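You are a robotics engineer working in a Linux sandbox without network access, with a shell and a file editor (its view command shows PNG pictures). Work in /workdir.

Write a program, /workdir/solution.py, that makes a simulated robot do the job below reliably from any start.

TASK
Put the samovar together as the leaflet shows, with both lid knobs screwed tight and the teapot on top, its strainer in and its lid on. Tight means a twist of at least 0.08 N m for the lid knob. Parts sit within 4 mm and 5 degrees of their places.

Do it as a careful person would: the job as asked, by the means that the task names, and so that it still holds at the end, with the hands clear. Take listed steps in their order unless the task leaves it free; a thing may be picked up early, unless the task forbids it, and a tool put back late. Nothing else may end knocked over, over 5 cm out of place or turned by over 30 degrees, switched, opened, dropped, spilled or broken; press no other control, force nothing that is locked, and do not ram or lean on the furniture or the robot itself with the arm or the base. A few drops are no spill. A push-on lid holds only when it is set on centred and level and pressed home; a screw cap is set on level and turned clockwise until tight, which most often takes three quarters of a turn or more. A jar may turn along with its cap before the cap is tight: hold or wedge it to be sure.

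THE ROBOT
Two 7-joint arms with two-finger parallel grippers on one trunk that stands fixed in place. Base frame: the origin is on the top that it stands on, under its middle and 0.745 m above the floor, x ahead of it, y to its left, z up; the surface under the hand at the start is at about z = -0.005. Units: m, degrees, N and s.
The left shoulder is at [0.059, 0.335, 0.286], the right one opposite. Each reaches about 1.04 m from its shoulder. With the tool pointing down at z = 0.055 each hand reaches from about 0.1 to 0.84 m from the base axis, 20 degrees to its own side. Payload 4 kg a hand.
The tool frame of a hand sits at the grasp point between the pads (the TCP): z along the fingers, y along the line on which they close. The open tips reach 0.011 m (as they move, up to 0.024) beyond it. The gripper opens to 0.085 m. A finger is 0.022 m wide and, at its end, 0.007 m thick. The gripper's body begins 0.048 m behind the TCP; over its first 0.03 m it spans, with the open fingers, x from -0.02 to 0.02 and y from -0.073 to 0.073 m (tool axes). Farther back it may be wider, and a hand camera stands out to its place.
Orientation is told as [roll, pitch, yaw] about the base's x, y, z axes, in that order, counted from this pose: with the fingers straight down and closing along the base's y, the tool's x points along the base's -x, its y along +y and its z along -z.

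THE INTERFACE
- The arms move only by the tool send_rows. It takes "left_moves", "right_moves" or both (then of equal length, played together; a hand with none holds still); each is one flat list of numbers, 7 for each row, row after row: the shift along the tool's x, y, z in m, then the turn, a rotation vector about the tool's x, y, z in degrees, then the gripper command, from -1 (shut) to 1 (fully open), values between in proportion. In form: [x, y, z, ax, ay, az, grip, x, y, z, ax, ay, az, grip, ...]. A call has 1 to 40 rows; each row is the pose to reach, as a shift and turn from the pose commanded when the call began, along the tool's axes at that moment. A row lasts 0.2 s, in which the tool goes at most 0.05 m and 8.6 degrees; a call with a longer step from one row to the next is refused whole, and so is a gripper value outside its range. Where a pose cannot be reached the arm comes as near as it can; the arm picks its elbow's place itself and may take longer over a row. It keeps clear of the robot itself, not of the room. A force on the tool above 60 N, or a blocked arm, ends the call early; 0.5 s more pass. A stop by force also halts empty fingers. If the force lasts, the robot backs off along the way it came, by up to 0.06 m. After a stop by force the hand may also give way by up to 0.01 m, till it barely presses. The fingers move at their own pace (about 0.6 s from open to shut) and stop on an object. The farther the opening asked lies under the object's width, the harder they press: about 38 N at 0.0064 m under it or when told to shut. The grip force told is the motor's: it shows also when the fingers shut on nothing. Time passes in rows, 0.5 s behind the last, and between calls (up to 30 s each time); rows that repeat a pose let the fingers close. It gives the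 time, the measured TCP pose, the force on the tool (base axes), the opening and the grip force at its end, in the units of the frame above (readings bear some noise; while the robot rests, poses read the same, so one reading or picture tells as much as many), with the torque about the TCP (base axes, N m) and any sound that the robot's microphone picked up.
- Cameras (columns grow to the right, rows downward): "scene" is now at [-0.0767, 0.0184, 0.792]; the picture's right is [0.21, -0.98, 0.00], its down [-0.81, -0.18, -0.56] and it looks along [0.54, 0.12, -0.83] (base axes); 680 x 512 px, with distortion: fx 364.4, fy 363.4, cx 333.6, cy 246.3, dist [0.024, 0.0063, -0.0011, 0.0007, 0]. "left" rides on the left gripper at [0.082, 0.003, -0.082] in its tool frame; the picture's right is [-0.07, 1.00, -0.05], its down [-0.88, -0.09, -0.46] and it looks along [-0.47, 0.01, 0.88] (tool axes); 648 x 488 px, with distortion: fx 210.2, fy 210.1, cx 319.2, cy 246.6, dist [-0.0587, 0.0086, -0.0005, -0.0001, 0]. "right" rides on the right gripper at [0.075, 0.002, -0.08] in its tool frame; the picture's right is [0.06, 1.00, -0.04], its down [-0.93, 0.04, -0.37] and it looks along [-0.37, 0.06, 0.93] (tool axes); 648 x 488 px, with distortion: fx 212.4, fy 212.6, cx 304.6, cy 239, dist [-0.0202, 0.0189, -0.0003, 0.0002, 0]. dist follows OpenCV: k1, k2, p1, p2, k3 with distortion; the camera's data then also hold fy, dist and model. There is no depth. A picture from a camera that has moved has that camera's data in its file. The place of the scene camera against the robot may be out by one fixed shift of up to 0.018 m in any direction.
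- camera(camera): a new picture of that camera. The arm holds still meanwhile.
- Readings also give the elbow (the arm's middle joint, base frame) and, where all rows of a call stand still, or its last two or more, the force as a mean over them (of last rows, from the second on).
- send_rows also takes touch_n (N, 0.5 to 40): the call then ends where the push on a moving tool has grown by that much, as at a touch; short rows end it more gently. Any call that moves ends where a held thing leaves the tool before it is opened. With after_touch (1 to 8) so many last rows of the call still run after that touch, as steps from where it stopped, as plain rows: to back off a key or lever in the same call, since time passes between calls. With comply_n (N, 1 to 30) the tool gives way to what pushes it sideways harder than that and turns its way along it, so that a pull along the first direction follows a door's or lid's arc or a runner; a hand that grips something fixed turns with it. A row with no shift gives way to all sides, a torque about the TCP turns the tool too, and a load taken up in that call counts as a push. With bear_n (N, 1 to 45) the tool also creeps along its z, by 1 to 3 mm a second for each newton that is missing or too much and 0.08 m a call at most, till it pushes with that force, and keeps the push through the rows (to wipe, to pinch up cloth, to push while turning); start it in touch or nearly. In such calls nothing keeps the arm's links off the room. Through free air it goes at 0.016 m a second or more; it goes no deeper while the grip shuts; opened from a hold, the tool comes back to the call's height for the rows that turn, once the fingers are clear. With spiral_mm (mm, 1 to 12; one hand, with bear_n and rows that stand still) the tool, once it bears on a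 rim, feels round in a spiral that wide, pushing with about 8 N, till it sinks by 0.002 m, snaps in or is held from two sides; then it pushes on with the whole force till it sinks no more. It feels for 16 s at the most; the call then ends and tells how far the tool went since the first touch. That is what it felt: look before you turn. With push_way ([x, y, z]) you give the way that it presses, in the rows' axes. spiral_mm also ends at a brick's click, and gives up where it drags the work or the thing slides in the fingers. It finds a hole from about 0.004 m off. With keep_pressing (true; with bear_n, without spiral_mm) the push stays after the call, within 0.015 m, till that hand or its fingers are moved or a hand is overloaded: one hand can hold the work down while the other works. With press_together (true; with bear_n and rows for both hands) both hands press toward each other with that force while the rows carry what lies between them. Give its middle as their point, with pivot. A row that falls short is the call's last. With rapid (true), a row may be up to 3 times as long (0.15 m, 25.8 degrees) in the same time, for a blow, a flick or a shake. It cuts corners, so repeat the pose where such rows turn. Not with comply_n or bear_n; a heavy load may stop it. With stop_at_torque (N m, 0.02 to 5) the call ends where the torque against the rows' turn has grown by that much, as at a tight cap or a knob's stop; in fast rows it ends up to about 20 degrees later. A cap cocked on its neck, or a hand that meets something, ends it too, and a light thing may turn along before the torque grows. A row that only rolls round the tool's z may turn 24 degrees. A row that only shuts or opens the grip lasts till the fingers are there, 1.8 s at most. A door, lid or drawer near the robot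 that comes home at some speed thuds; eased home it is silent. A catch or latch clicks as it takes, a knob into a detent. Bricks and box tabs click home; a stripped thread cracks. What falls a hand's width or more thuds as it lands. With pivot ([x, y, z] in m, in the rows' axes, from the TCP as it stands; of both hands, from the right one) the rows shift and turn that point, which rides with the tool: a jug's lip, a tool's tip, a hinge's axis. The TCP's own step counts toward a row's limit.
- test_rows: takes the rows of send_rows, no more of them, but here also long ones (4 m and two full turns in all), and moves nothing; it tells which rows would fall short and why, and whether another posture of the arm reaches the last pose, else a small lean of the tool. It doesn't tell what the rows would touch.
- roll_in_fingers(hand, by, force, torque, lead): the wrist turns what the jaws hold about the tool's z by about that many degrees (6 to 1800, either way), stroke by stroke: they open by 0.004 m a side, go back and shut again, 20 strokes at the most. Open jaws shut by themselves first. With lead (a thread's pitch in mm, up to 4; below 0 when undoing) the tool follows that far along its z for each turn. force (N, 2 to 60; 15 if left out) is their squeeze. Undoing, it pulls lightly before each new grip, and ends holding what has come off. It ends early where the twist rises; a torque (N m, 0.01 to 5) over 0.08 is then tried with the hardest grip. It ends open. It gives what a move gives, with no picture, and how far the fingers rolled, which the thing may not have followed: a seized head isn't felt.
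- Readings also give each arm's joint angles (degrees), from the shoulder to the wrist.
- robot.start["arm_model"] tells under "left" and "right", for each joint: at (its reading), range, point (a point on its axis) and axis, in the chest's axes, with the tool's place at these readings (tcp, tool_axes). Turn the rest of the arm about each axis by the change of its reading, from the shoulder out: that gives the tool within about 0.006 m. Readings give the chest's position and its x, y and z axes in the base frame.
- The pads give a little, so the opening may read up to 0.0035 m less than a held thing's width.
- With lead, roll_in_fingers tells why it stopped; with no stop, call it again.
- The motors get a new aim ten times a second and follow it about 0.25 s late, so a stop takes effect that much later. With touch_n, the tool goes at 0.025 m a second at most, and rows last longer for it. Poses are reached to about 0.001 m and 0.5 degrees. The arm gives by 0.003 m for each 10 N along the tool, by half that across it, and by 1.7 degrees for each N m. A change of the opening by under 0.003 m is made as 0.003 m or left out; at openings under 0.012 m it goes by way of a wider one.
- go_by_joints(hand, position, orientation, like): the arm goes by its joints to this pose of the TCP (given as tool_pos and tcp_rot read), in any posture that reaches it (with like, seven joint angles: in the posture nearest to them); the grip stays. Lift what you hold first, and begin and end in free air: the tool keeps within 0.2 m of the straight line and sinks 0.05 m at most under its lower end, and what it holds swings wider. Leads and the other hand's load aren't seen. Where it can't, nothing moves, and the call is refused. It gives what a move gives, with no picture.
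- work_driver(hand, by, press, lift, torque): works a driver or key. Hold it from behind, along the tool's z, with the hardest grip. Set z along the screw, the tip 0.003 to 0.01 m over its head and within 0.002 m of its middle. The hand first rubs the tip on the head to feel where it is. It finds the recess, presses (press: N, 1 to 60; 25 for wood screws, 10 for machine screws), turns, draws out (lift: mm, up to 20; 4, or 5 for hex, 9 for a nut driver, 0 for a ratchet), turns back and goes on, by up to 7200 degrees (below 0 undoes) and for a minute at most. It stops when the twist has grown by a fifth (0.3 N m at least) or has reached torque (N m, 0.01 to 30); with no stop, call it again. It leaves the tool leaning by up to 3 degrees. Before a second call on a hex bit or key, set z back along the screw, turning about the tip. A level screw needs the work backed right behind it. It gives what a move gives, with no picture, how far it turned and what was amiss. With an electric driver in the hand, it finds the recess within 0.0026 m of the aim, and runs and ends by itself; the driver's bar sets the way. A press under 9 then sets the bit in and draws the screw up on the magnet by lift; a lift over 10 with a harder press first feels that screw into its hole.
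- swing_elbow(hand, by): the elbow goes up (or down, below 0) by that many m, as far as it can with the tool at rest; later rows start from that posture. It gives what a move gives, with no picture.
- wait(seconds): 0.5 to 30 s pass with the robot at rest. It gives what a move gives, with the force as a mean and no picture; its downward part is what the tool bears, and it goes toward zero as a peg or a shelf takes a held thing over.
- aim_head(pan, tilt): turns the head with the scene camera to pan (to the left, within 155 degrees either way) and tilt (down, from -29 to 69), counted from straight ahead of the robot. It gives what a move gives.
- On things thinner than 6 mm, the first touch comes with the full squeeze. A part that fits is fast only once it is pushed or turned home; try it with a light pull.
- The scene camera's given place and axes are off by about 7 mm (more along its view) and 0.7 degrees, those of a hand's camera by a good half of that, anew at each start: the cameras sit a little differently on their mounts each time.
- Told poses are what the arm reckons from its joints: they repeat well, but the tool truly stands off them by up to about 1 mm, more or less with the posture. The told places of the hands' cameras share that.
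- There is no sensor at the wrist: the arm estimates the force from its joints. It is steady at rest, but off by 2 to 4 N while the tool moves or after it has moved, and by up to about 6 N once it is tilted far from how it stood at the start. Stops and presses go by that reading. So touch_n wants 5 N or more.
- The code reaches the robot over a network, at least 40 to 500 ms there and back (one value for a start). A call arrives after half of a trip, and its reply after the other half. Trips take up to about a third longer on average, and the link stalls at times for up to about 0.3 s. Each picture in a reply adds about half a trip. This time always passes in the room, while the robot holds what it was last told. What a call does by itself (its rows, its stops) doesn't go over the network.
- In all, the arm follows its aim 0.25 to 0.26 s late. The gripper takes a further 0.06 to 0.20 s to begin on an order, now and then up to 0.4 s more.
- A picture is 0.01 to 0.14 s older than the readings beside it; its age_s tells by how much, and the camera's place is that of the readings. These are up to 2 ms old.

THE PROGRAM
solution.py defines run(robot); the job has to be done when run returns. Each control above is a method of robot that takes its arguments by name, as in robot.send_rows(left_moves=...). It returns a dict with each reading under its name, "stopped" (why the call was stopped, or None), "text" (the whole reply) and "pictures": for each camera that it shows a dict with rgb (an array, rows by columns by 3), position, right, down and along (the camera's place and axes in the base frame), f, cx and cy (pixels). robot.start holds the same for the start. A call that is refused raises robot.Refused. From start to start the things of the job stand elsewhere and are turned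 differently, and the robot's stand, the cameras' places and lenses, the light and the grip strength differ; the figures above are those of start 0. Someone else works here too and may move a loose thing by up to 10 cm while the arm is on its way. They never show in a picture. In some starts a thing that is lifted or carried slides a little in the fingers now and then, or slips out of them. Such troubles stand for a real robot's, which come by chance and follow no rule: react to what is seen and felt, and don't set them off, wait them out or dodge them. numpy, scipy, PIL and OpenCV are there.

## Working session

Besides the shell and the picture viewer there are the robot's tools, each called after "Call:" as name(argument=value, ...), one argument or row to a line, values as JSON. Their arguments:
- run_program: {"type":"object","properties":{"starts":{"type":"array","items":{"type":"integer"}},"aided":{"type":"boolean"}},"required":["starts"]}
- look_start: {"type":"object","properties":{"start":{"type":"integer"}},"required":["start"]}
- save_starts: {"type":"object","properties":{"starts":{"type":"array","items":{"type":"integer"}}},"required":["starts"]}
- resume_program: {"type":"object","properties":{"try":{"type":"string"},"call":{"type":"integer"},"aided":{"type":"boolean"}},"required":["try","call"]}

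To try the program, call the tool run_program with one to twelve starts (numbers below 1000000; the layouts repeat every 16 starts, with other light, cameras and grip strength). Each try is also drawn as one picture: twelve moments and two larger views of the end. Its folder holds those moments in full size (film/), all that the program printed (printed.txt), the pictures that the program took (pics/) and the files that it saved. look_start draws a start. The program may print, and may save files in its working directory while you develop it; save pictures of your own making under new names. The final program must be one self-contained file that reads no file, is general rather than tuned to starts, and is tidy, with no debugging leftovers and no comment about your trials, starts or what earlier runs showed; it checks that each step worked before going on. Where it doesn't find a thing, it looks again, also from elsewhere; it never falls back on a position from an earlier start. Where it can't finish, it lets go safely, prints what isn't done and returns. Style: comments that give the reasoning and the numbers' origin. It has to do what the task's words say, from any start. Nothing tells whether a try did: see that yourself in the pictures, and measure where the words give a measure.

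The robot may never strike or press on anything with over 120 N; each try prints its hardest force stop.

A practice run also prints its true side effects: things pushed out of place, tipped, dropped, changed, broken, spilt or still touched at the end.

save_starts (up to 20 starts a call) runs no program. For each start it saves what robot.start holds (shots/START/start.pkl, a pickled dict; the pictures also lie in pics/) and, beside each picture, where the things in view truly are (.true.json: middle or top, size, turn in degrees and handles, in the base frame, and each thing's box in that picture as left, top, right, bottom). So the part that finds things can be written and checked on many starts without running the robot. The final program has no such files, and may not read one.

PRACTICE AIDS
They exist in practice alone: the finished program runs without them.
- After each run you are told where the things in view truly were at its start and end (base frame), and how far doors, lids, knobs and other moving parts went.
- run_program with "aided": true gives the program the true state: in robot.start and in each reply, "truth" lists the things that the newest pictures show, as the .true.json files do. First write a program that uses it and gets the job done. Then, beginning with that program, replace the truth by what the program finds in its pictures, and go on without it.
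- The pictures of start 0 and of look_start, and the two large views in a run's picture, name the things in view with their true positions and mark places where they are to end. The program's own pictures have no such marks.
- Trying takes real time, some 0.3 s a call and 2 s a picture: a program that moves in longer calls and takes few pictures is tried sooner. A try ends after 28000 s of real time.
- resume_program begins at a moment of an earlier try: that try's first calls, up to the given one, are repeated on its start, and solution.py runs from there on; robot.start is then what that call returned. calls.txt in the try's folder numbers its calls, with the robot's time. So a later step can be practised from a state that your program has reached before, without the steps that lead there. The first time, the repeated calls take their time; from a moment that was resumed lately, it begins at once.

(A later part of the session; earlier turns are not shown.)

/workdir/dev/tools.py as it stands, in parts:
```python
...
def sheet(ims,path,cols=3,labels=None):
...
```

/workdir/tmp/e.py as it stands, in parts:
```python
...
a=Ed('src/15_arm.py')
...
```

Call:
run_program(
  starts=[313,314,315,316,317,318,319,320,321,322,323,324],
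)

```text
start 313: the program ran to its end; ended at 1059 s after 490 calls; force stops 0; side effects: none; picture: runs/032_start313/film.png
truly, at the start (base frame, m): tap handle middle [0.576, -0.058, 0.035], turned -137.0 degrees; samovar lid middle [0.541, -0.33, 0.021], turned -46.0 degrees; samovar crown middle [0.307, 0.187, 0.028], turned -4.0 degrees; dotted teapot middle [0.157, 0.092, 0.039], turned -50.0 degrees; tea strainer middle [0.176, 0.258, 0.022], turned -39.0 degrees; teapot lid middle [0.657, -0.153, 0.017], turned -63.0 degrees; lid knob middle [0.505, 0.04, 0.015], turned 135.0 degrees; lid knob middle [0.703, -0.212, 0.015], turned 91.0 degrees; samovar body middle [0.353, -0.06, 0.083], turned 130.0 degrees; blue board middle [0.371, -0.044, -0.002], turned 130.0 degrees; wooden block middle [0.383, 0.104, 0.013], turned -140.0 degrees
truly, at the end (base frame, m): tap handle middle [0.418, -0.004, 0.107], turned -50.0 degrees; samovar lid middle [0.326, -0.082, 0.174], turned -51.0 degrees; samovar crown middle [0.327, -0.082, 0.191], turned -77.0 degrees; dotted teapot middle [0.326, -0.083, 0.236], turned 131.0 degrees; tea strainer middle [0.326, -0.083, 0.261], turned 94.0 degrees; teapot lid middle [0.324, -0.083, 0.288], turned -33.0 degrees; lid knob middle [0.287, -0.034, 0.181], turned -18.0 degrees; lid knob middle [0.365, -0.13, 0.181], turned -140.0 degrees; samovar leaflet middle [0.371, -0.497, 0.126], turned 128.0 degrees
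Trouble: the right arm stopped: stopped in row 9 (right hand): the held thing left the tool; the commanded pose is now the measured one.
Trouble: the right arm stopped: stopped in row 4 (right hand): the held thing left the tool; the commanded pose is now the measured one.
The samovar is put together.

start 314: the program ran to its end; ended at 943 s after 405 calls; force stops 0; side effects: none; picture: runs/032_start314/film.png
truly, at the start (base frame, m): tap handle middle [0.511, 0.085, 0.031], turned 52.0 degrees; samovar lid middle [0.597, -0.215, 0.017], turned 60.0 degrees; samovar crown middle [0.373, 0.2, 0.024], turned 174.0 degrees; dotted teapot middle [0.167, 0.072, 0.035], turned 134.0 degrees; tea strainer middle [0.718, -0.174, 0.019], turned 101.0 degrees; teapot lid middle [0.186, 0.201, 0.014], turned 78.0 degrees; lid knob middle [0.591, 0.013, 0.011], turned 145.0 degrees; lid knob middle [0.718, -0.126, 0.011], turned -122.0 degrees; samovar body middle [0.409, -0.064, 0.079], turned 140.0 degrees; wooden block middle [0.413, 0.102, 0.009], turned -130.0 degrees; blue board middle [0.425, -0.046, -0.005], turned 140.0 degrees; samovar leaflet middle [0.436, -0.464, 0.123], turned 142.0 degrees
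truly, at the end (base frame, m): tap handle middle [0.464, 0.001, 0.103], turned -41.0 degrees; samovar lid middle [0.387, -0.091, 0.17], turned 139.0 degrees; samovar crown middle [0.388, -0.091, 0.187], turned 122.0 degrees; dotted teapot middle [0.387, -0.091, 0.232], turned 139.0 degrees; tea strainer middle [0.387, -0.092, 0.258], turned 128.0 degrees; teapot lid middle [0.388, -0.093, 0.285], turned 67.0 degrees; lid knob middle [0.34, -0.05, 0.177], turned -112.0 degrees; lid knob middle [0.434, -0.132, 0.177], turned -111.0 degrees; samovar leaflet middle [0.436, -0.464, 0.123], turned 142.0 degrees; gherkin middle [0.054, -0.643, 0.158], turned -90.0 degrees; gherkin middle [0.037, -0.618, 0.159], turned -50.0 degrees; open gherkin jar middle [0.033, -0.638, 0.169], turned -130.0 degrees; gherkin middle [0.029, -0.659, 0.156], turned -130.0 degrees; gherkin middle [0.013, -0.634, 0.161], turned -10.0 degrees
The samovar is put together.

start 315: the program ran to its end; ended at 1017 s after 523 calls; force stops 0; side effects: none; picture: runs/032_start315/film.png
truly, at the start (base frame, m): tap handle middle [0.525, 0.119, 0.038], turned -172.0 degrees; samovar lid middle [0.6, -0.2, 0.024], turned 57.0 degrees; samovar crown middle [0.382, 0.269, 0.031], turned 8.0 degrees; dotted teapot middle [0.223, 0.119, 0.042], turned 124.0 degrees; tea strainer middle [0.755, -0.141, 0.026], turned -130.0 degrees; teapot lid middle [0.279, 0.331, 0.021], turned 46.0 degrees; lid knob middle [0.664, 0.053, 0.012], turned 16.0 degrees; lid knob middle [0.704, -0.077, 0.019], turned 103.0 degrees; samovar body middle [0.425, -0.014, 0.086], turned 138.0 degrees; wooden block middle [0.434, 0.152, 0.016], turned -132.0 degrees; blue board middle [0.441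, 0.003, 0.002], turned 138.0 degrees; samovar leaflet middle [0.463, -0.447, 0.13], turned 143.0 degrees
truly, at the end (base frame, m): tap handle middle [0.482, 0.049, 0.11], turned 137.0 degrees; samovar lid middle [0.402, -0.041, 0.177], turned 138.0 degrees; samovar crown middle [0.403, -0.041, 0.194], turned -52.0 degrees; dotted teapot middle [0.402, -0.04, 0.239], turned 138.0 degrees; tea strainer middle [0.402, -0.04, 0.265], turned 164.0 degrees; teapot lid middle [0.401, -0.041, 0.292], turned 24.0 degrees; lid knob middle [0.356, 0.001, 0.184], turned 20.0 degrees; lid knob middle [0.448, -0.082, 0.184], turned -118.0 degrees; samovar leaflet middle [0.463, -0.447, 0.13], turned 143.0 degrees; gherkin middle [0.051, -0.581, 0.165], turned -92.0 degrees; gherkin middle [0.035, -0.556, 0.166], turned -52.0 degrees; open gherkin jar middle [0.031, -0.576, 0.176], turned -132.0 degrees; gherkin middle [0.026, -0.596, 0.163], turned -132.0 degrees; gherkin middle [0.01, -0.571, 0.168], turned -12.0 degrees
Trouble: the right arm stopped: stopped in row 15 (right hand): the held thing left the tool; the commanded pose is now the measured one.
Trouble: the lid knob is not where it was.
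Trouble: the right arm stopped: stopped in row 4 (right hand): the held thing left the tool; the commanded pose is now the measured one.
The samovar is put together.

start 316: the program ran to its end; ended at 792 s after 402 calls; force stops 0; side effects: none; picture: runs/032_start316/film.png
truly, at the start (base frame, m): tap handle middle [0.411, 0.274, 0.041], turned -112.0 degrees; samovar lid middle [0.572, -0.154, 0.027], turned 114.0 degrees; samovar crown middle [0.319, 0.223, 0.034], turned -81.0 degrees; dotted teapot middle [0.193, 0.08, 0.045], turned 155.0 degrees; tea strainer middle [0.307, 0.351, 0.028], turned -7.0 degrees; teapot lid middle [0.728, -0.057, 0.023], turned 72.0 degrees; lid knob middle [0.54, 0.105, 0.021], turned 149.0 degrees; lid knob middle [0.744, -0.243, 0.012], turned 91.0 degrees; samovar body middle [0.42, 0.008, 0.089], turned 137.0 degrees; blue board middle [0.436, 0.026, 0.004], turned 137.0 degrees; wooden block middle [0.432, 0.174, 0.019], turned -133.0 degrees
truly, at the end (base frame, m): tap handle middle [0.478, 0.071, 0.113], turned -44.0 degrees; samovar lid middle [0.396, -0.017, 0.18], turned 135.0 degrees; samovar crown middle [0.397, -0.017, 0.197], turned -140.0 degrees; dotted teapot middle [0.396, -0.017, 0.242], turned 136.0 degrees; tea strainer middle [0.396, -0.018, 0.267], turned -38.0 degrees; teapot lid middle [0.396, -0.018, 0.294], turned 92.0 degrees; lid knob middle [0.44, -0.061, 0.187], turned 59.0 degrees; lid knob middle [0.352, 0.027, 0.187], turned 129.0 degrees; gherkin middle [0.034, -0.55, 0.167], turned -93.0 degrees; samovar leaflet middle [0.399, -0.378, 0.132], turned 126.0 degrees; gherkin middle [0.019, -0.525, 0.169], turned -53.0 degrees; open gherkin jar middle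 [0.013, -0.545, 0.179], turned -133.0 degrees; gherkin middle [0.008, -0.565, 0.166], turned -133.0 degrees; gherkin middle [-0.007, -0.539, 0.17], turned -13.0 degrees
The samovar is put together.

start 317: the program ran to its end; ended at 876 s after 404 calls; force stops 0; side effects: none; picture: runs/032_start317/film.png
truly, at the start (base frame, m): tap handle middle [0.647, 0.037, 0.038], turned 71.0 degrees; samovar lid middle [0.588, -0.155, 0.024], turned 146.0 degrees; samovar crown middle [0.338, 0.276, 0.031], turned 81.0 degrees; dotted teapot middle [0.171, 0.115, 0.042], turned 126.0 degrees; tea strainer middle [0.497, 0.146, 0.026], turned -88.0 degrees; teapot lid middle [0.252, 0.344, 0.021], turned -141.0 degrees; lid knob middle [0.683, -0.012, 0.018], turned -118.0 degrees; lid knob middle [0.756, -0.123, 0.018], turned -166.0 degrees; samovar leaflet middle [0.492, -0.416, 0.13], turned 140.0 degrees; wooden block middle [0.429, 0.17, 0.016], turned -131.0 degrees; samovar body middle [0.423, 0.003, 0.086], turned 139.0 degrees; gherkin middle [0.058, -0.569, 0.165], turned -91.0 degrees; gherkin middle [0.042, -0.544, 0.166], turned -51.0 degrees; open gherkin jar middle [0.038, -0.565, 0.176], turned -131.0 degrees
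truly, at the end (base frame, m): tap handle middle [0.48, 0.068, 0.11], turned 138.0 degrees; samovar lid middle [0.399, -0.023, 0.177], turned 139.0 degrees; samovar crown middle [0.399, -0.023, 0.194], turned 20.0 degrees; dotted teapot middle [0.399, -0.024, 0.239], turned 139.0 degrees; tea strainer middle [0.399, -0.024, 0.265], turned -94.0 degrees; teapot lid middle [0.4, -0.024, 0.292], turned 122.0 degrees; lid knob middle [0.445, -0.064, 0.184], turned -130.0 degrees; lid knob middle [0.352, 0.017, 0.184], turned -147.0 degrees; gherkin middle [0.058, -0.569, 0.165], turned -91.0 degrees; gherkin middle [0.042, -0.544, 0.166], turned -51.0 degrees; open gherkin jar middle [0.038, -0.565, 0.176], turned -131.0 degrees; gherkin middle [0.033, -0.585, 0.163], turned -131.0 degrees; samovar leaflet middle [0.492, -0.416, 0.13], turned 140.0 degrees; gherkin middle [0.017, -0.56, 0.168], turned -11.0 degrees
The samovar is put together.

start 318: the program ran to its end; ended at 802 s after 385 calls; force stops 0; side effects: none; picture: runs/032_start318/film.png
truly, at the start (base frame, m): tap handle middle [0.588, 0.079, 0.035], turned -134.0 degrees; samovar lid middle [0.547, -0.178, 0.021], turned 95.0 degrees; samovar crown middle [0.252, 0.196, 0.028], turned 56.0 degrees; dotted teapot middle [0.161, 0.109, 0.039], turned -47.0 degrees; tea strainer middle [0.738, -0.11, 0.022], turned -179.0 degrees; teapot lid middle [0.19, 0.314, 0.017], turned -145.0 degrees; lid knob middle [0.472, 0.167, 0.015], turned 4.0 degrees; lid knob middle [0.555, 0.103, 0.015], turned -164.0 degrees; samovar body middle [0.399, 0.019, 0.083], turned 139.0 degrees; wooden block middle [0.405, 0.185, 0.013], turned -131.0 degrees; samovar leaflet middle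 [0.461, -0.414, 0.127], turned 147.0 degrees; blue board middle [0.415, 0.037, -0.002], turned 139.0 degrees
truly, at the end (base frame, m): tap handle middle [0.456, 0.083, 0.107], turned -41.0 degrees; samovar lid middle [0.377, -0.008, 0.174], turned 139.0 degrees; samovar crown middle [0.378, -0.009, 0.191], turned -1.0 degrees; dotted teapot middle [0.377, -0.008, 0.236], turned 139.0 degrees; tea strainer middle [0.377, -0.008, 0.261], turned -148.0 degrees; teapot lid middle [0.376, -0.008, 0.288], turned 179.0 degrees; lid knob middle [0.33, 0.033, 0.181], turned -22.0 degrees; lid knob middle [0.424, -0.049, 0.181], turned 62.0 degrees; gherkin middle [0.037, -0.556, 0.161], turned -91.0 degrees; samovar leaflet middle [0.461, -0.414, 0.127], turned 147.0 degrees; open gherkin jar middle [0.017, -0.551, 0.173], turned -131.0 degrees; gherkin middle [0.021, -0.531, 0.163], turned -51.0 degrees; gherkin middle [0.013, -0.572, 0.16], turned -131.0 degrees; gherkin middle [-0.003, -0.547, 0.164], turned -11.0 degrees
The samovar is put together.

start 319: the program ran to its end; ended at 883 s after 405 calls; force stops 0; side effects: none; picture: runs/032_start319/film.png
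truly, at the start (base frame, m): tap handle middle [0.528, 0.117, 0.03], turned -104.0 degrees; samovar lid middle [0.56, -0.231, 0.025], turned 162.0 degrees; samovar crown middle [0.357, 0.192, 0.032], turned -108.0 degrees; dotted teapot middle [0.147, 0.063, 0.043], turned 113.0 degrees; tea strainer middle [0.722, -0.101, 0.026], turned -73.0 degrees; teapot lid middle [0.242, 0.277, 0.021], turned -30.0 degrees; lid knob middle [0.63, -0.069, 0.019], turned -136.0 degrees; lid knob middle [0.575, 0.049, 0.019], turned -127.0 degrees; samovar body middle [0.414, -0.052, 0.087], turned 140.0 degrees; wooden block middle [0.417, 0.115, 0.017], turned -130.0 degrees; blue board middle [0.429, -0.033, 0.002], turned 140.0 degrees; samovar leaflet middle [0.455, -0.44, 0.13], turned 137.0 degrees
truly, at the end (base frame, m): tap handle middle [0.47, 0.014, 0.111], turned 139.0 degrees; samovar lid middle [0.39, -0.078, 0.178], turned 141.0 degrees; samovar crown middle [0.39, -0.078, 0.195], turned -160.0 degrees; dotted teapot middle [0.39, -0.078, 0.24], turned 139.0 degrees; tea strainer middle [0.391, -0.078, 0.265], turned -56.0 degrees; teapot lid middle [0.391, -0.079, 0.292], turned -73.0 degrees; lid knob middle [0.438, -0.117, 0.185], turned 93.0 degrees; lid knob middle [0.341, -0.039, 0.185], turned 36.0 degrees; gherkin middle [0.057, -0.629, 0.165], turned -90.0 degrees; samovar leaflet middle [0.455, -0.44, 0.13], turned 137.0 degrees; gherkin middle [0.041, -0.604, 0.167], turned -50.0 degrees; open gherkin jar middle [0.036, -0.625, 0.177], turned -130.0 degrees; gherkin middle [0.032, -0.645, 0.164], turned -130.0 degrees; gherkin middle [0.016, -0.621, 0.168], turned -10.0 degrees
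The samovar is put together.

start 320: the program ran to its end; ended at 890 s after 471 calls; force stops 0; side effects: none; picture: runs/032_start320/film.png
truly, at the start (base frame, m): tap handle middle [0.54, 0.147, 0.036], turned -46.0 degrees; samovar lid middle [0.594, -0.205, 0.022], turned -84.0 degrees; samovar crown middle [0.356, 0.2, 0.029], turned 123.0 degrees; dotted teapot middle [0.191, 0.15, 0.04], turned -58.0 degrees; tea strainer middle [0.752, -0.142, 0.023], turned -84.0 degrees; teapot lid middle [0.172, 0.331, 0.009], turned 66.0 degrees; lid knob middle [0.678, -0.006, 0.016], turned 121.0 degrees; lid knob middle [0.722, -0.064, 0.016], turned -151.0 degrees; samovar body middle [0.432, -0.006, 0.084], turned 138.0 degrees; samovar leaflet middle [0.47, -0.428, 0.128], turned 136.0 degrees; wooden block middle [0.44, 0.16, 0.014], turned -132.0 degrees; blue board middle [0.448, 0.012, -0.001], turned 138.0 degrees
truly, at the end (base frame, m): tap handle middle [0.49, 0.057, 0.108], turned -42.0 degrees; samovar lid middle [0.408, -0.032, 0.175], turned -43.0 degrees; samovar crown middle [0.409, -0.032, 0.192], turned 89.0 degrees; dotted teapot middle [0.407, -0.032, 0.237], turned 137.0 degrees; tea strainer middle [0.407, -0.032, 0.262], turned -176.0 degrees; teapot lid middle [0.407, -0.032, 0.289], turned -143.0 degrees; lid knob middle [0.454, -0.074, 0.182], turned -127.0 degrees; lid knob middle [0.363, 0.011, 0.182], turned 126.0 degrees; gherkin middle [0.111, -0.59, 0.162], turned -77.0 degrees; open gherkin jar middle [0.09, -0.591, 0.174], turned -117.0 degrees; gherkin middle [0.09, -0.57, 0.164], turned -37.0 degrees; samovar leaflet middle [0.47, -0.428, 0.128], turned 136.0 degrees; gherkin middle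 [0.033, -0.588, 0.156], turned -132.0 degrees; gherkin middle [0.018, -0.563, 0.16], turned -12.0 degrees
Trouble: the right arm stopped: stopped in row 4 (right hand): the held thing left the tool; the commanded pose is now the measured one.
Trouble: the right arm stopped: stopped in row 4 (right hand): the held thing left the tool; the commanded pose is now the measured one.
The samovar is put together.

start 321: the program ran to its end; ended at 1675 s after 630 calls; force stops 0; side effects: samovar key on the floor; samovar knob2 on the floor; picture: runs/032_start321/film.png
truly, at the start (base frame, m): tap handle middle [0.472, 0.164, 0.037], turned 127.0 degrees; samovar lid middle [0.673, -0.271, 0.023], turned 28.0 degrees; samovar crown middle [0.364, 0.186, 0.03], turned 39.0 degrees; dotted teapot middle [0.157, 0.07, 0.041], turned -39.0 degrees; tea strainer middle [0.793, -0.129, 0.024], turned -155.0 degrees; teapot lid middle [0.193, 0.224, 0.019], turned -59.0 degrees; lid knob middle [0.6, 0.012, 0.017], turned 59.0 degrees; lid knob middle [0.519, 0.113, 0.017], turned 87.0 degrees; samovar body middle [0.43, -0.04, 0.085], turned 140.0 degrees; wooden block middle [0.431, 0.126, 0.015], turned -130.0 degrees; blue board middle [0.445, -0.022, 0.0], turned 140.0 degrees
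truly, at the end (base frame, m): tap handle middle [0.899, 0.84, -0.729], turned -140.0 degrees; samovar lid middle [0.673, -0.271, 0.023], turned 28.0 degrees; samovar crown middle [0.364, 0.186, 0.03], turned 39.0 degrees; dotted teapot middle [0.157, 0.07, 0.041], turned -39.0 degrees; tea strainer middle [0.793, -0.129, 0.024], turned -155.0 degrees; teapot lid middle [0.193, 0.224, 0.019], turned -59.0 degrees; lid knob middle [0.6, 0.012, 0.017], turned 59.0 degrees; samovar leaflet middle [0.41, -0.475, 0.128], turned 147.0 degrees; open gherkin jar middle [0.062, -0.619, 0.175], turned -130.0 degrees
Trouble: the right arm stopped: stopped in row 1 (right hand): the held thing left the tool; the commanded pose is now the measured one.
Trouble: the right arm stopped: stopped in row 6 (right hand): the held thing left the tool; the commanded pose is now the measured one.
Trouble: the tap handle is not where it was.
Trouble: the tap handle is not where it was.
Trouble: the tap handle is not where it was.
Trouble: the tap handle is not where it was.
Trouble: the tap handle is not where it was.
Trouble: the tap handle is not where it was.
Trouble: the tap handle is not where it was.
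Trouble: the tap handle is not where it was.
Trouble: the tap handle is not where it was.
Trouble: the tap handle is not where it was.
Trouble: the tap handle is not where it was.
Trouble: the tap handle is not where it was.
Trouble: the tap handle is not where it was.
Trouble: the tap handle is not where it was.
Trouble: the tap handle could not be put in its place.
Not done: tap handle, lid, lid knob, lid knob, crown, teapot, strainer, teapot lid.

start 322: the program ran to its end; ended at 1066 s after 522 calls; force stops 0; side effects: none; picture: runs/032_start322/film.png
truly, at the start (base frame, m): tap handle middle [0.516, 0.159, 0.032], turned -39.0 degrees; samovar lid middle [0.53, -0.218, 0.018], turned -35.0 degrees; samovar crown middle [0.34, 0.216, 0.025], turned 107.0 degrees; dotted teapot middle [0.175, 0.123, 0.036], turned -60.0 degrees; tea strainer middle [0.719, -0.163, 0.019], turned 169.0 degrees; teapot lid middle [0.298, 0.403, 0.011], turned 174.0 degrees; lid knob middle [0.604, 0.088, 0.006], turned 75.0 degrees; lid knob middle [0.633, 0.027, 0.012], turned 8.0 degrees; samovar body middle [0.407, 0.017, 0.08], turned 129.0 degrees; wooden block middle [0.442, 0.18, 0.01], turned -141.0 degrees; blue board middle [0.426, 0.032, -0.005], turned 129.0 degrees; samovar leaflet middle [0.377, -0.399, 0.123], turned 127.0 degrees
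truly, at the end (base frame, m): tap handle middle [0.474, 0.071, 0.104], turned -51.0 degrees; samovar lid middle [0.378, -0.005, 0.171], turned -51.0 degrees; samovar crown middle [0.378, -0.006, 0.188], turned 22.0 degrees; dotted teapot middle [0.378, -0.003, 0.233], turned 128.0 degrees; tea strainer middle [0.379, -0.003, 0.258], turned -168.0 degrees; teapot lid middle [0.379, -0.003, 0.285], turned -175.0 degrees; lid knob middle [0.417, -0.053, 0.178], turned 82.0 degrees; lid knob middle [0.34, 0.044, 0.178], turned 10.0 degrees; samovar leaflet middle [0.377, -0.399, 0.123], turned 127.0 degrees
Trouble: the lid knob is not where it was.
Trouble: the left arm stopped: stopped in row 4 (left hand): the held thing left the tool; the commanded pose is now the measured one.
The samovar is put together.

start 323: the program ran to its end; ended at 906 s after 457 calls; force stops 0; side effects: none; picture: runs/032_start323/film.png
truly, at the start (base frame, m): tap handle middle [0.553, 0.068, 0.032], turned 119.0 degrees; samovar lid middle [0.657, -0.214, 0.018], turned -42.0 degrees; samovar crown middle [0.324, 0.173, 0.025], turned 128.0 degrees; dotted teapot middle [0.235, 0.049, 0.036], turned 121.0 degrees; tea strainer middle [0.573, -0.126, 0.02], turned -147.0 degrees; teapot lid middle [0.141, 0.271, 0.006], turned -133.0 degrees; lid knob middle [0.692, 0.001, 0.013], turned -144.0 degrees; lid knob middle [0.791, -0.116, 0.013], turned 132.0 degrees; wooden block middle [0.436, 0.133, 0.01], turned -129.0 degrees; samovar body middle [0.437, -0.033, 0.08], turned 141.0 degrees; samovar leaflet middle [0.446, -0.411, 0.124], turned 134.0 degrees; blue board middle [0.452, -0.014, -0.004], turned 141.0 degrees
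truly, at the end (base frame, m): tap handle middle [0.491, 0.034, 0.104], turned 141.0 degrees; samovar lid middle [0.415, -0.06, 0.171], turned -38.0 degrees; samovar crown middle [0.415, -0.06, 0.188], turned 77.0 degrees; dotted teapot middle [0.415, -0.059, 0.233], turned 141.0 degrees; tea strainer middle [0.415, -0.059, 0.259], turned -27.0 degrees; teapot lid middle [0.414, -0.059, 0.286], turned -173.0 degrees; lid knob middle [0.464, -0.098, 0.179], turned 97.0 degrees; lid knob middle [0.366, -0.022, 0.179], turned -116.0 degrees; gherkin middle [0.114, -0.587, 0.16], turned -109.0 degrees; gherkin middle [0.101, -0.614, 0.159], turned -149.0 degrees; open gherkin jar middle [0.094, -0.594, 0.171], turned 171.0 degrees; gherkin middle [0.087, -0.575, 0.162], turned -69.0 degrees; gherkin middle [0.075, -0.601, 0.157], turned 171.0 degrees; samovar leaflet middle [0.446, -0.411, 0.124], turned 134.0 degrees
Trouble: the lid knob is not where it was.
The samovar is put together.

start 324: the program ran to its end; ended at 849 s after 416 calls; force stops 0; side effects: none; picture: runs/032_start324/film.png
truly, at the start (base frame, m): tap handle middle [0.575, 0.045, 0.032], turned -48.0 degrees; samovar lid middle [0.567, -0.243, 0.018], turned -20.0 degrees; samovar crown middle [0.388, 0.23, 0.025], turned -110.0 degrees; dotted teapot middle [0.19, 0.118, 0.036], turned -40.0 degrees; tea strainer middle [0.299, 0.311, 0.02], turned -148.0 degrees; teapot lid middle [0.646, -0.064, 0.015], turned 11.0 degrees; lid knob middle [0.55, 0.073, 0.013], turned -120.0 degrees; lid knob middle [0.736, -0.207, 0.013], turned 127.0 degrees; samovar body middle [0.428, -0.025, 0.08], turned 132.0 degrees; blue board middle [0.446, -0.009, -0.004],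 turned 132.0 degrees; wooden block middle [0.455, 0.14, 0.01], turned -138.0 degrees
truly, at the end (base frame, m): tap handle middle [0.493, 0.032, 0.104], turned -49.0 degrees; samovar lid middle [0.403, -0.048, 0.171], turned -50.0 degrees; samovar crown middle [0.402, -0.049, 0.188], turned -179.0 degrees; dotted teapot middle [0.403, -0.049, 0.233], turned 132.0 degrees; tea strainer middle [0.403, -0.049, 0.259], turned -171.0 degrees; teapot lid middle [0.404, -0.048, 0.286], turned 36.0 degrees; lid knob middle [0.443, -0.095, 0.179], turned 40.0 degrees; lid knob middle [0.363, -0.001, 0.179], turned -169.0 degrees; samovar leaflet middle [0.391, -0.419, 0.124], turned 127.0 degrees; gherkin middle [-0.004, -0.548, 0.159], turned -98.0 degrees
Trouble: the lid knob is not where it was.
The samovar is put together.
```

```bash
cd /workdir; sed -n 30,130p runs/032_start321/calls.txt | cut -c1-200; ls runs/032_start321/pics | head -150 | grep png | tr '\n' ' '
```

```text
30 70.8 s camera
31 105.8 s send_rows
32 105.9 s camera
33 109.2 s send_rows
34 109.3 s camera
35 114.1 s send_rows
36 115.5 s send_rows
37 115.6 s camera
38 118.3 s send_rows
39 119.2 s send_rows
40 119.3 s camera
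41 123.1 s send_rows
42 123.9 s send_rows
43 124.0 s camera
44 128.0 s send_rows
45 128.8 s send_rows
46 128.9 s camera
47 132.0 s send_rows
48 132.1 s camera
49 134.1 s send_rows
50 135.5 s send_rows
51 136.1 s send_rows
52 137.1 s send_rows
53 140.6 s send_rows
54 141.4 s send_rows
55 141.5 s camera
56 144.7 s send_rows
57 145.5 s send_rows
58 145.6 s camera
59 147.7 s send_rows
60 147.8 s camera
61 148.0 s camera
62 154.6 s send_rows
63 155.5 s send_rows
64 155.6 s camera
65 158.8 s send_rows
66 159.7 s send_rows
67 159.8 s camera
68 163.1 s send_rows
69 163.9 s send_rows
70 164.0 s camera
71 167.1 s send_rows
72 167.2 s camera
73 168.7 s send_rows
74 170.1 s send_rows
75 172.0 s send_rows
76 173.0 s send_rows
77 177.7 s send_rows
78 179.5 s send_rows
79 179.6 s camera
80 182.1 s send_rows
81 182.9 s send_rows
82 183.0 s camera
83 186.2 s send_rows
84 186.9 s send_rows
85 187.0 s camera
86 187.2 s camera
87 195.3 s send_rows
88 196.2 s send_rows
89 196.3 s camera
90 199.5 s send_rows
91 200.5 s send_rows
92 200.6 s camera
93 205.6 s send_rows
94 205.7 s camera
95 208.5 s send_rows
96 208.6 s camera
97 210.6 s send_rows
98 210.7 s camera
99 212.7 s send_rows
100 212.8 s camera
101 217.4 s send_rows
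102 218.4 s send_rows
103 218.5 s camera
104 224.5 s send_rows
105 230.3 s send_rows
106 230.4 s camera
107 233.2 s send_rows
108 233.3 s camera
109 237.0 s send_rows
110 237.8 s send_rows
111 237.9 s camera
112 242.7 s send_rows
113 245.4 s send_rows
114 245.5 s camera
115 250.1 s send_rows
116 254.7 s send_rows
117 254.8 s camera
118 257.3 s send_rows
119 257.4 s camera
120 261.4 s send_rows
121 261.5 s camera
122 266.5 s send_rows
123 269.2 s send_rows
124 269.4 s camera
125 271.5 s send_rows
126 271.6 s camera
127 276.9 s send_rows
128 278.4 s send_rows
129 278.5 s camera
130 312.3 s send_rows
000_left.png 000_right.png 000_scene.png 007_scene.png 010_left.png 015_left.png 019_left.png 022_left.png 026_right.png 028_right.png 032_right.png 035_right.png 037_right.png 040_scene.png 043_right.png 045_right.png 049_right.png 052_right.png 056_right.png 059_right.png 062_right.png 070_right.png 073_right.png 075_right.png 076_scene.png 079_right.png 083_right.png 086_right.png 088_right.png 097_right.png 100_right.png 103_right.png 104_scene.png 107_right.png 111_right.png 113_right.png 115_right.png 118_right.png 120_right.png 123_right.png 127_left.png 129_left.png 133_left.png 136_left.png 140_right.png 142_right.png 144_right.png 148_right.png 150_right.png 153_scene.png 156_left.png 159_left.png 161_left.png 163_left.png 165_left.png 168_left.png 170_left.png 172_left.png 174_left.png 176_left.png 184_right.png 186_right.png 189_right.png 191_right.png 193_scene.png 196_left.png 198_left.png 201_left.png 203_left.png 205_left.png 207_left.png 211_left.png 213_left.png 215_left.png 217_left.png 
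```

View /workdir/runs/032_start321/film.png

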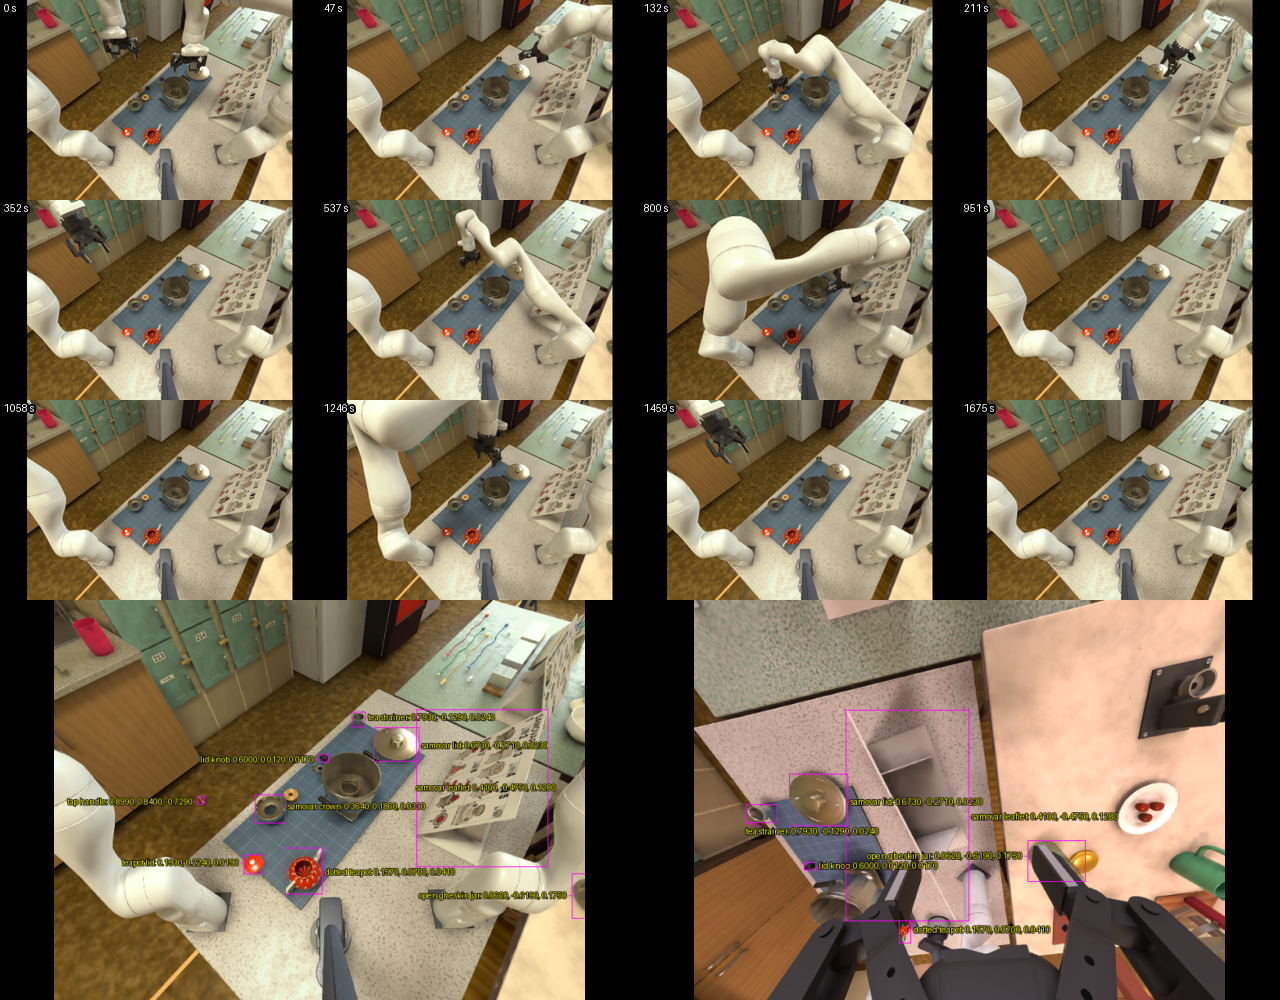

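```bash
cd /workdir; export OMP_NUM_THREADS=1; python3 - <<'E'
import cv2,sys
sys.path.insert(0,'dev')
from tools import sheet
d='runs/032_start321/pics/'
fs=['059_right','062_right','076_scene','086_right','088_right','104_scene']
sheet([cv2.resize(cv2.imread(d+f+'.png'),(600,452)) for f in fs],'tmp/a.png',3,fs)
E
```

```text
(no output)
```

View /workdir/tmp/a.png

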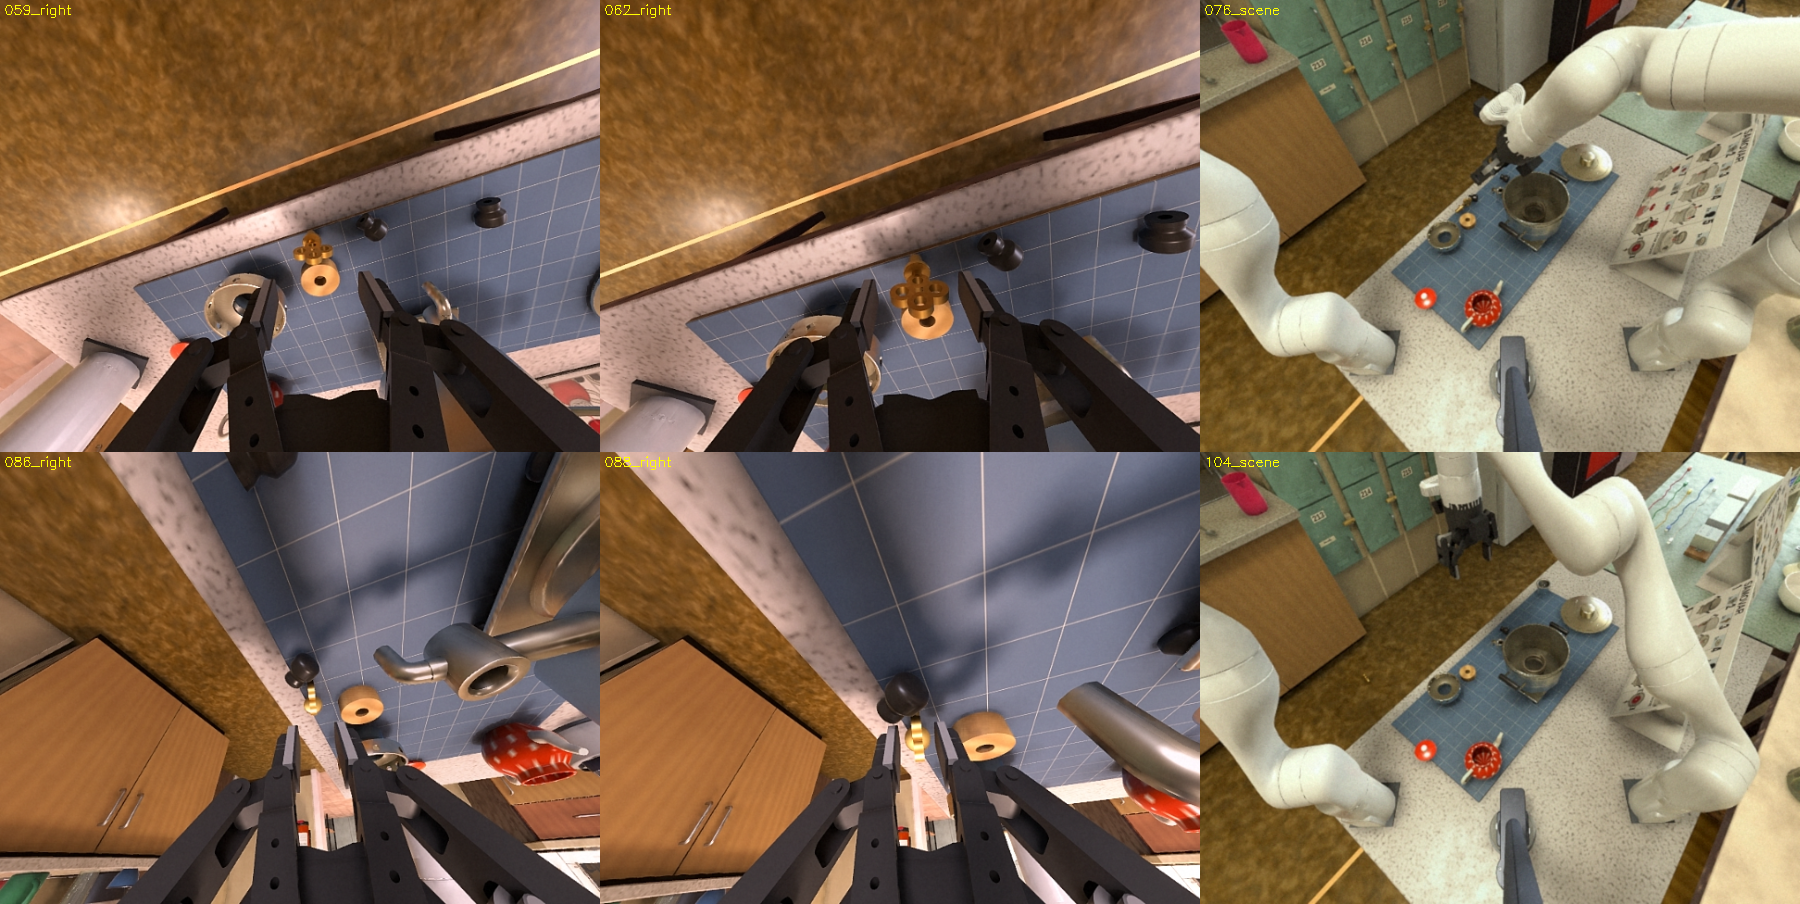

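```bash
cd /workdir; cat src/15_arm.py; cat dev/realdrops.py
```

```text
# --------------------------------------------------------------------------------------
# The arms
# --------------------------------------------------------------------------------------

OPEN = 0.085
LINK = 0.055  # the radius of the arm's long links
EYE = np.array([0.08, 0, -0.08])  # about where a hand's camera sits, in the tool frame
# The joints' working ranges: short of their stops, of a stretched elbow and of a straight wrist.
JOINTS_LOW = np.array([-125, -60, -90, 16, -125, 12, -165])
JOINTS_HIGH = np.array([125, 120, 90, 143, 125, 114, 165])


def tip_reach(opening):
    """How far the finger tips stand beyond the TCP: 11 mm open, 24 mm shut, on a 57 mm link's arc."""
    return 0.024 - 0.0572 + math.sqrt(0.0572 ** 2 - (min(opening, OPEN) / 2 - 0.006) ** 2)


def finger_solids(opening):
    """Pads, finger backs and links, in the tool frame, as one hand's camera shows the other hand."""
    tip, y = tip_reach(opening), opening / 2
    solids = []
    for side in (-1, 1):
        solids += [box((-0.011, 0.011), (side * y, side * (y + 0.0075)), (tip - 0.038, tip)),
                   box((-0.009, 0.009), (side * (y + 0.007), side * (y + 0.014)), (tip - 0.038, tip - 0.007)),
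                   box((-0.015, 0.015), (side * y, side * (y + 0.019)), (tip - 0.045, tip - 0.038)),
                   box((-0.02, 0.02), (side * y, side * (y + 0.032)), (tip - 0.058, tip - 0.046)),
                   box((-0.02, 0.02), (side * y / 2, side * min(y + 0.048, 0.073)), (tip - 0.075, tip - 0.058))]
    return solids + [box((-0.02, 0.02), (-0.07, 0.07), (-0.093, tip - 0.075))]


# The palm, the plug box behind it, the hand camera, the wrist's housing and the wrist.
HAND_SOLIDS = [box((-0.032, 0.032), (-0.04, 0.04), (-0.09, -0.058)),
               cylinder(0.04, -0.15, -0.09),
               box((-0.054, -0.03), (-0.02, 0.02), (-0.122, -0.082)),
               box((0.064, 0.108), (-0.02, 0.02), (-0.12, -0.077)),
               box((0.04, 0.088), (-0.047, 0.047), (-0.175, -0.135)),
               cylinder(0.042, -0.35, -0.15)]


@functools.lru_cache(maxsize=None)
def hand_points(opening):
    return np.vstack([skin(finger_solids(opening), 0.011), skin(HAND_SOLIDS, 0.025)])


class Arm:
    """One arm: its reach, its readings and its moves."""

    def __init__(self, robot, name):
        self.robot, self.name = robot, name
        model = robot.start["arm_model"][name]
        points = np.array(model["point"])
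        self.shoulder = np.array([*points[0, :2], points[1, 2]]) + robot.start["chest position"]
        self.upper = np.linalg.norm(points[3] - points[1])
        self.fore = np.linalg.norm(points[5] - points[3])
        self.hand = np.linalg.norm(points[5] - model["tcp"])
        # The two arms are mirror images: their rolling joints count the other way round.
        self.signs = np.array([-1, 1, 1, 1, 1, 1, 1] if name == "left" else [1, 1, -1, 1, -1, 1, -1])
        self.neighbour = []  # the room that the other arm takes while it waits
        self.asked = OPEN  # the opening last commanded
        self.held = None  # the thing in the fingers,
        self.hold = None  # its pose in the tool frame,
        self.source = None  # the tool's way back to where they took it,
        self.width = None  # and its width, for as long as the fingers are round it
        self.read(robot.start)
        self.aim = self.pose  # the pose last commanded, from which rows are counted

    def read(self, reply):
        self.reply = reply
        self.pose = shift(*reply[self.name + "_tool_pos"])
        self.pose[:3, :3] = Rotation.from_euler("xyz", reply[self.name + "_tcp_rot"], degrees=True).as_matrix()
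        self.pose = self.pose @ FINGERS_DOWN
        self.elbow = np.array(reply[self.name + "_elbow"])
        self.opening = reply[self.name + "_gripper_width"]
        self.joints = np.array(reply[self.name + "_joint angles"])
        return reply

    def posture(self, tool):
        """The joint angles for one pose or many, with the elbow straight up. A wrist out of reach is drawn in."""
        x, y, z = (tool[..., :3, 3] - self.hand * tool[..., :3, 2] - self.shoulder).T
        a, b = self.upper, self.fore
        least, most = (math.cos(math.radians(limit)) for limit in (JOINTS_HIGH[3] + 1, JOINTS_LOW[3] - 1))
        bend = np.arccos(np.clip((x * x + y * y + z * z - a * a - b * b) / (2 * a * b), least, most))
        ahead, aside = a + b * np.cos(bend), b * np.sin(bend)
        pan = np.arctan2(y, x)
        lean = np.arccos(np.minimum(z / np.hypot(ahead, aside), 1)) - np.arctan2(aside, ahead)
        u, v, w = tool[..., :3, :3].T.swapaxes(0, 1)  # the tool's axes, turned back into the forearm's frame
        u, v = np.cos(pan) * u + np.sin(pan) * v, np.cos(pan) * v - np.sin(pan) * u
        u, w = np.cos(lean + bend) * u - np.sin(lean + bend) * w, np.cos(lean + bend) * w + np.sin(lean + bend) * u
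        return np.degrees([pan, lean, 0 * pan, bend, np.arctan2(v[2], u[2]), np.arctan2(np.hypot(u[2], v[2]), w[2]),
                           np.arctan2(-w[1], w[0])]).T

    def pose_at(self, q):
        return (shift(*self.shoulder) @ turn(z=q[0]) @ turn(y=q[1]) @ shift(z=self.upper) @ turn(y=q[3])
                @ shift(z=self.fore) @ turn(z=q[4]) @ turn(y=q[5]) @ shift(z=self.hand) @ turn(z=q[6] + 180))

    def ease(self, tool):
        """Degrees left before the first joint leaves its working range (below 0: out of reach)."""
        q = self.posture(tool)
        return np.minimum(q - JOINTS_LOW, JOINTS_HIGH - q).min(-1)

    def points(self, opening=None):
        """Points on the hand and on what it holds, in the tool frame."""
        points = hand_points(round(self.opening if opening is None else opening, 3))
        return points if self.held is None else np.vstack([points, carry(self.hold, self.held.kind.skin)])

    def links(self, tool):
        """The shoulder, the elbow and the wrist for a pose, with the elbow straight up."""
        pan, lean = self.posture(tool)[:2]
        elbow = self.shoulder + self.upper * (turn(z=pan) @ turn(y=lean))[:3, 2]
        return np.array([self.shoulder, elbow, carry(tool, -self.hand * UP)])

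    def solids(self):
        """The room that the arm takes now. The robot refuses to bring the axes of two links within 0.13 m."""
        solids = placed(self.pose, HAND_SOLIDS + finger_solids(self.opening))
        for end in self.links(self.pose)[::2]:
            solids += placed(shift(*end) @ swing(UP, self.elbow - end),
                             [cylinder(0.14 - LINK, 0, math.dist(end, self.elbow) + 0.09)])
        return solids

    def gap(self, tool, points, solids):
        """How near the solids come to points on the hand, or to the arm from half way up its first link."""
        shoulder, elbow, wrist = self.links(tool)
        axes = np.vstack([np.linspace((shoulder + elbow) / 2, elbow, 7), np.linspace(elbow, wrist, 9)])
        return min(solids.gap(carry(tool, points)), solids.gaps(axes).min() - LINK)

    def command(self, control, **arguments):
        """Calls a control that moves the arm by itself; later rows count from where it ended."""
        try:
            self.read(getattr(self.robot, control)(hand=self.name, **arguments))
        except self.robot.Refused as refusal:
            raise Trouble(f"{control} was refused: {refusal}") from refusal
        self.aim = self.pose
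        return self.reply

    def play(self, poses, opening=None, **options):
        """Sends poses as rows. Returns why the arm was stopped, or None."""
        if opening is not None:
            self.asked = float(np.clip(opening, 0, OPEN))
        poses = list(poses)
        while poses:
            # A call takes 40 rows, and a rotation vector only names turns under half a circle.
            back, rows = inverse(self.aim), []
            while poses and len(rows) < 40 and (not rows or np.linalg.norm(rows[-1][3:6]) < 150):
                self.aim = poses.pop(0)
                step = back @ self.aim
                rows.append([*step[:3, 3], *turn_of(step), 2 * self.asked / OPEN - 1])
            try:
                self.read(self.robot.send_rows(**{self.name + "_moves": np.ravel(rows).tolist()}, **options))
            except self.robot.Refused as refusal:
                self.aim = inverse(back)
                raise Trouble(f"a move was refused: {refusal}") from refusal
            if self.reply["stopped"] or distance(self.pose, self.aim) > 0.012:
                self.aim = self.pose
                return self.reply["stopped"] or "it fell short"
        return None

    def go(self, tool, step=0.03, opening=None, **options):
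        """A straight move through free air."""
        stopped = self.play(between(self.aim, tool, step), opening, **options)
        if stopped:
            raise Trouble(f"the {self.name} arm stopped: {stopped}")

    def grip(self, opening):
        self.play([self.aim] * 2, opening)

    def route(self, goal, solids, points):
        """The lowest way up and across, and then down, that keeps clear of everything: by 25 mm if there is one.

        Across, the joints move evenly, so none meets its stop and an upright load stays upright.
        Next to its ends the way may be as near to things as the ends are themselves.
        """
        def column(end, last_joint):
            postures = [self.posture(shift(z=z) @ end) for z in np.arange(0, max(0.5 - end[2, 3], 0.01), 0.03)]
            for q in postures:
                q[6] = last_joint + wrap(q[6] - last_joint)
            low, high = np.minimum(JOINTS_LOW, postures[0]), np.maximum(JOINTS_HIGH, postures[0])
            postures = np.clip(postures, low, high)
            return postures, [end] + [self.pose_at(q) for q in postures[1:]]

        def clear(poses, margin):
            return all(self.gap(tool, points, solids)
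                       > min(margin, *(gap - 0.003 + 0.1 * distance(tool, end) for end, gap in ends))
                       for tool in poses)

        ends = [(end, self.gap(end, points, solids)) for end in (self.aim, goal)]
        over_start, rise = column(self.aim, self.joints[6] * self.signs[6])
        over_goal, fall = column(goal, self.posture(goal)[6])
        # A longer way passes above the tallest loose part, in case one has been moved unseen. It also keeps the
        # wrist above the shoulder: the elbow swivels down as the hand turns, and has to stay above the leaflet.
        long = distance(self.aim, goal) > 0.1 or angle_apart(self.aim, goal) > 30
        price = [[k + 20 * (long and (carry(tool, points)[:, 2].min() < 0.09 or self.links(tool)[2, 2] < 0.35))
                  for k, tool in enumerate(poses)] for poses in (rise, fall)]
        # A detour pans the arm toward its own side while the hand turns, away from the other arm.
        for detour, margin in itertools.product((0, 25 * np.sign(self.shoulder[1])), (0.025, 0.012, 0.005)):
            heights = [range(len(list(itertools.takewhile(lambda tool: clear([tool], margin), poses))))
                       for poses in (rise, fall)]
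            for i, j in sorted(itertools.product(*heights), key=lambda ij: price[0][ij[0]] + price[1][ij[1]]):
                change = np.abs(over_goal[j] - over_start[i])
                count = math.ceil(max(change[:4].max() / 1.2, change.max() / 2.5, 2 * abs(detour), 1))
                postures = np.linspace(over_start[i], over_goal[j], count + 1)
                postures[:, 0] += detour * np.sin(np.linspace(0, np.pi, count + 1))
                if all(clear(map(self.pose_at, postures[1:-1:stride]), margin) for stride in (7, 1)):  # coarsely first
                    return [*rise[1:i + 1], *map(self.pose_at, postures[1:-1]), fall[j]], fall[j::-1]
        raise Trouble(f"the {self.name} arm has no free way to {np.round(goal[:3, 3], 2)}")

    def follow(self, way, opening):
        """Goes through poses in as few rows as their limits allow."""
        fine, rows = [self.aim], [self.aim]
        for tool in way:
            fine += between(fine[-1], tool, 0.006, 1.2)
        for tool, following in zip(fine[1:], fine[2:]):
            if distance(rows[-1], following) > 0.04 or angle_apart(rows[-1], following) > 8.4:
                rows.append(tool)
        stopped = self.play(rows[1:] + way[-1:], opening)
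        if stopped:
            raise Trouble(f"the {self.name} arm stopped: {stopped}")
        # On long ways the robot's own aim strays by a few mm; its reading is off by up to 1 mm for friction.
        gap = inverse(self.aim) @ self.pose
        self.aim = self.aim @ nudge(0.6 * np.array([*gap[:3, 3], *turn_of(gap)]))

    def travel(self, goal, solids, opening=None):
        """Goes to a pose round whatever stands in the way."""
        if distance(self.pose_at(self.posture(goal)), goal) > 0.005:
            raise Trouble(f"the {self.name} arm does not reach {np.round(goal[:3, 3], 2)}")
        points = self.points() if opening is None else np.vstack([self.points(), self.points(opening)])
        way, down = self.route(goal, solids, points)
        if self.links(goal)[1, 2] < 0.58:  # far out the elbow comes low, so it is first put up, as it was planned
            self.follow(way, opening)
            way = []
            if self.elbow[2] < self.links(self.aim)[1, 2] - 0.01:
                self.command("swing_elbow", by=0.2)
        self.follow(way + down, opening)
import re,glob
for f in sorted(glob.glob('runs/*/log.txt')):
    held=None; L=open(f).read().splitlines()
    for i,l in enumerate(L):
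        m=re.search(r'close_on \w+ ([a-z ]+) grasp\((.*?)\)',l)
        if m: held=m[1]+' '+m[2]
        if '! send_rows' in l and 'left the tool' in l:
            nxt=next((re.search(r'tilt [\d.]+/(\d+)',x)[1] for x in L[i:] if (' seek ' in x or ' study ' in x) and held and held.split(' w')[0] in x and re.search(r'tilt [\d.]+/(\d+)',x)),'?')
            nf=next((re.search(r'at (\[.*\])',x)[1] for x in L[i:i+8] if 'note_fall' in x),'')
            print(f[5:-8],l.split()[0],held,nf,'->',nxt)
```

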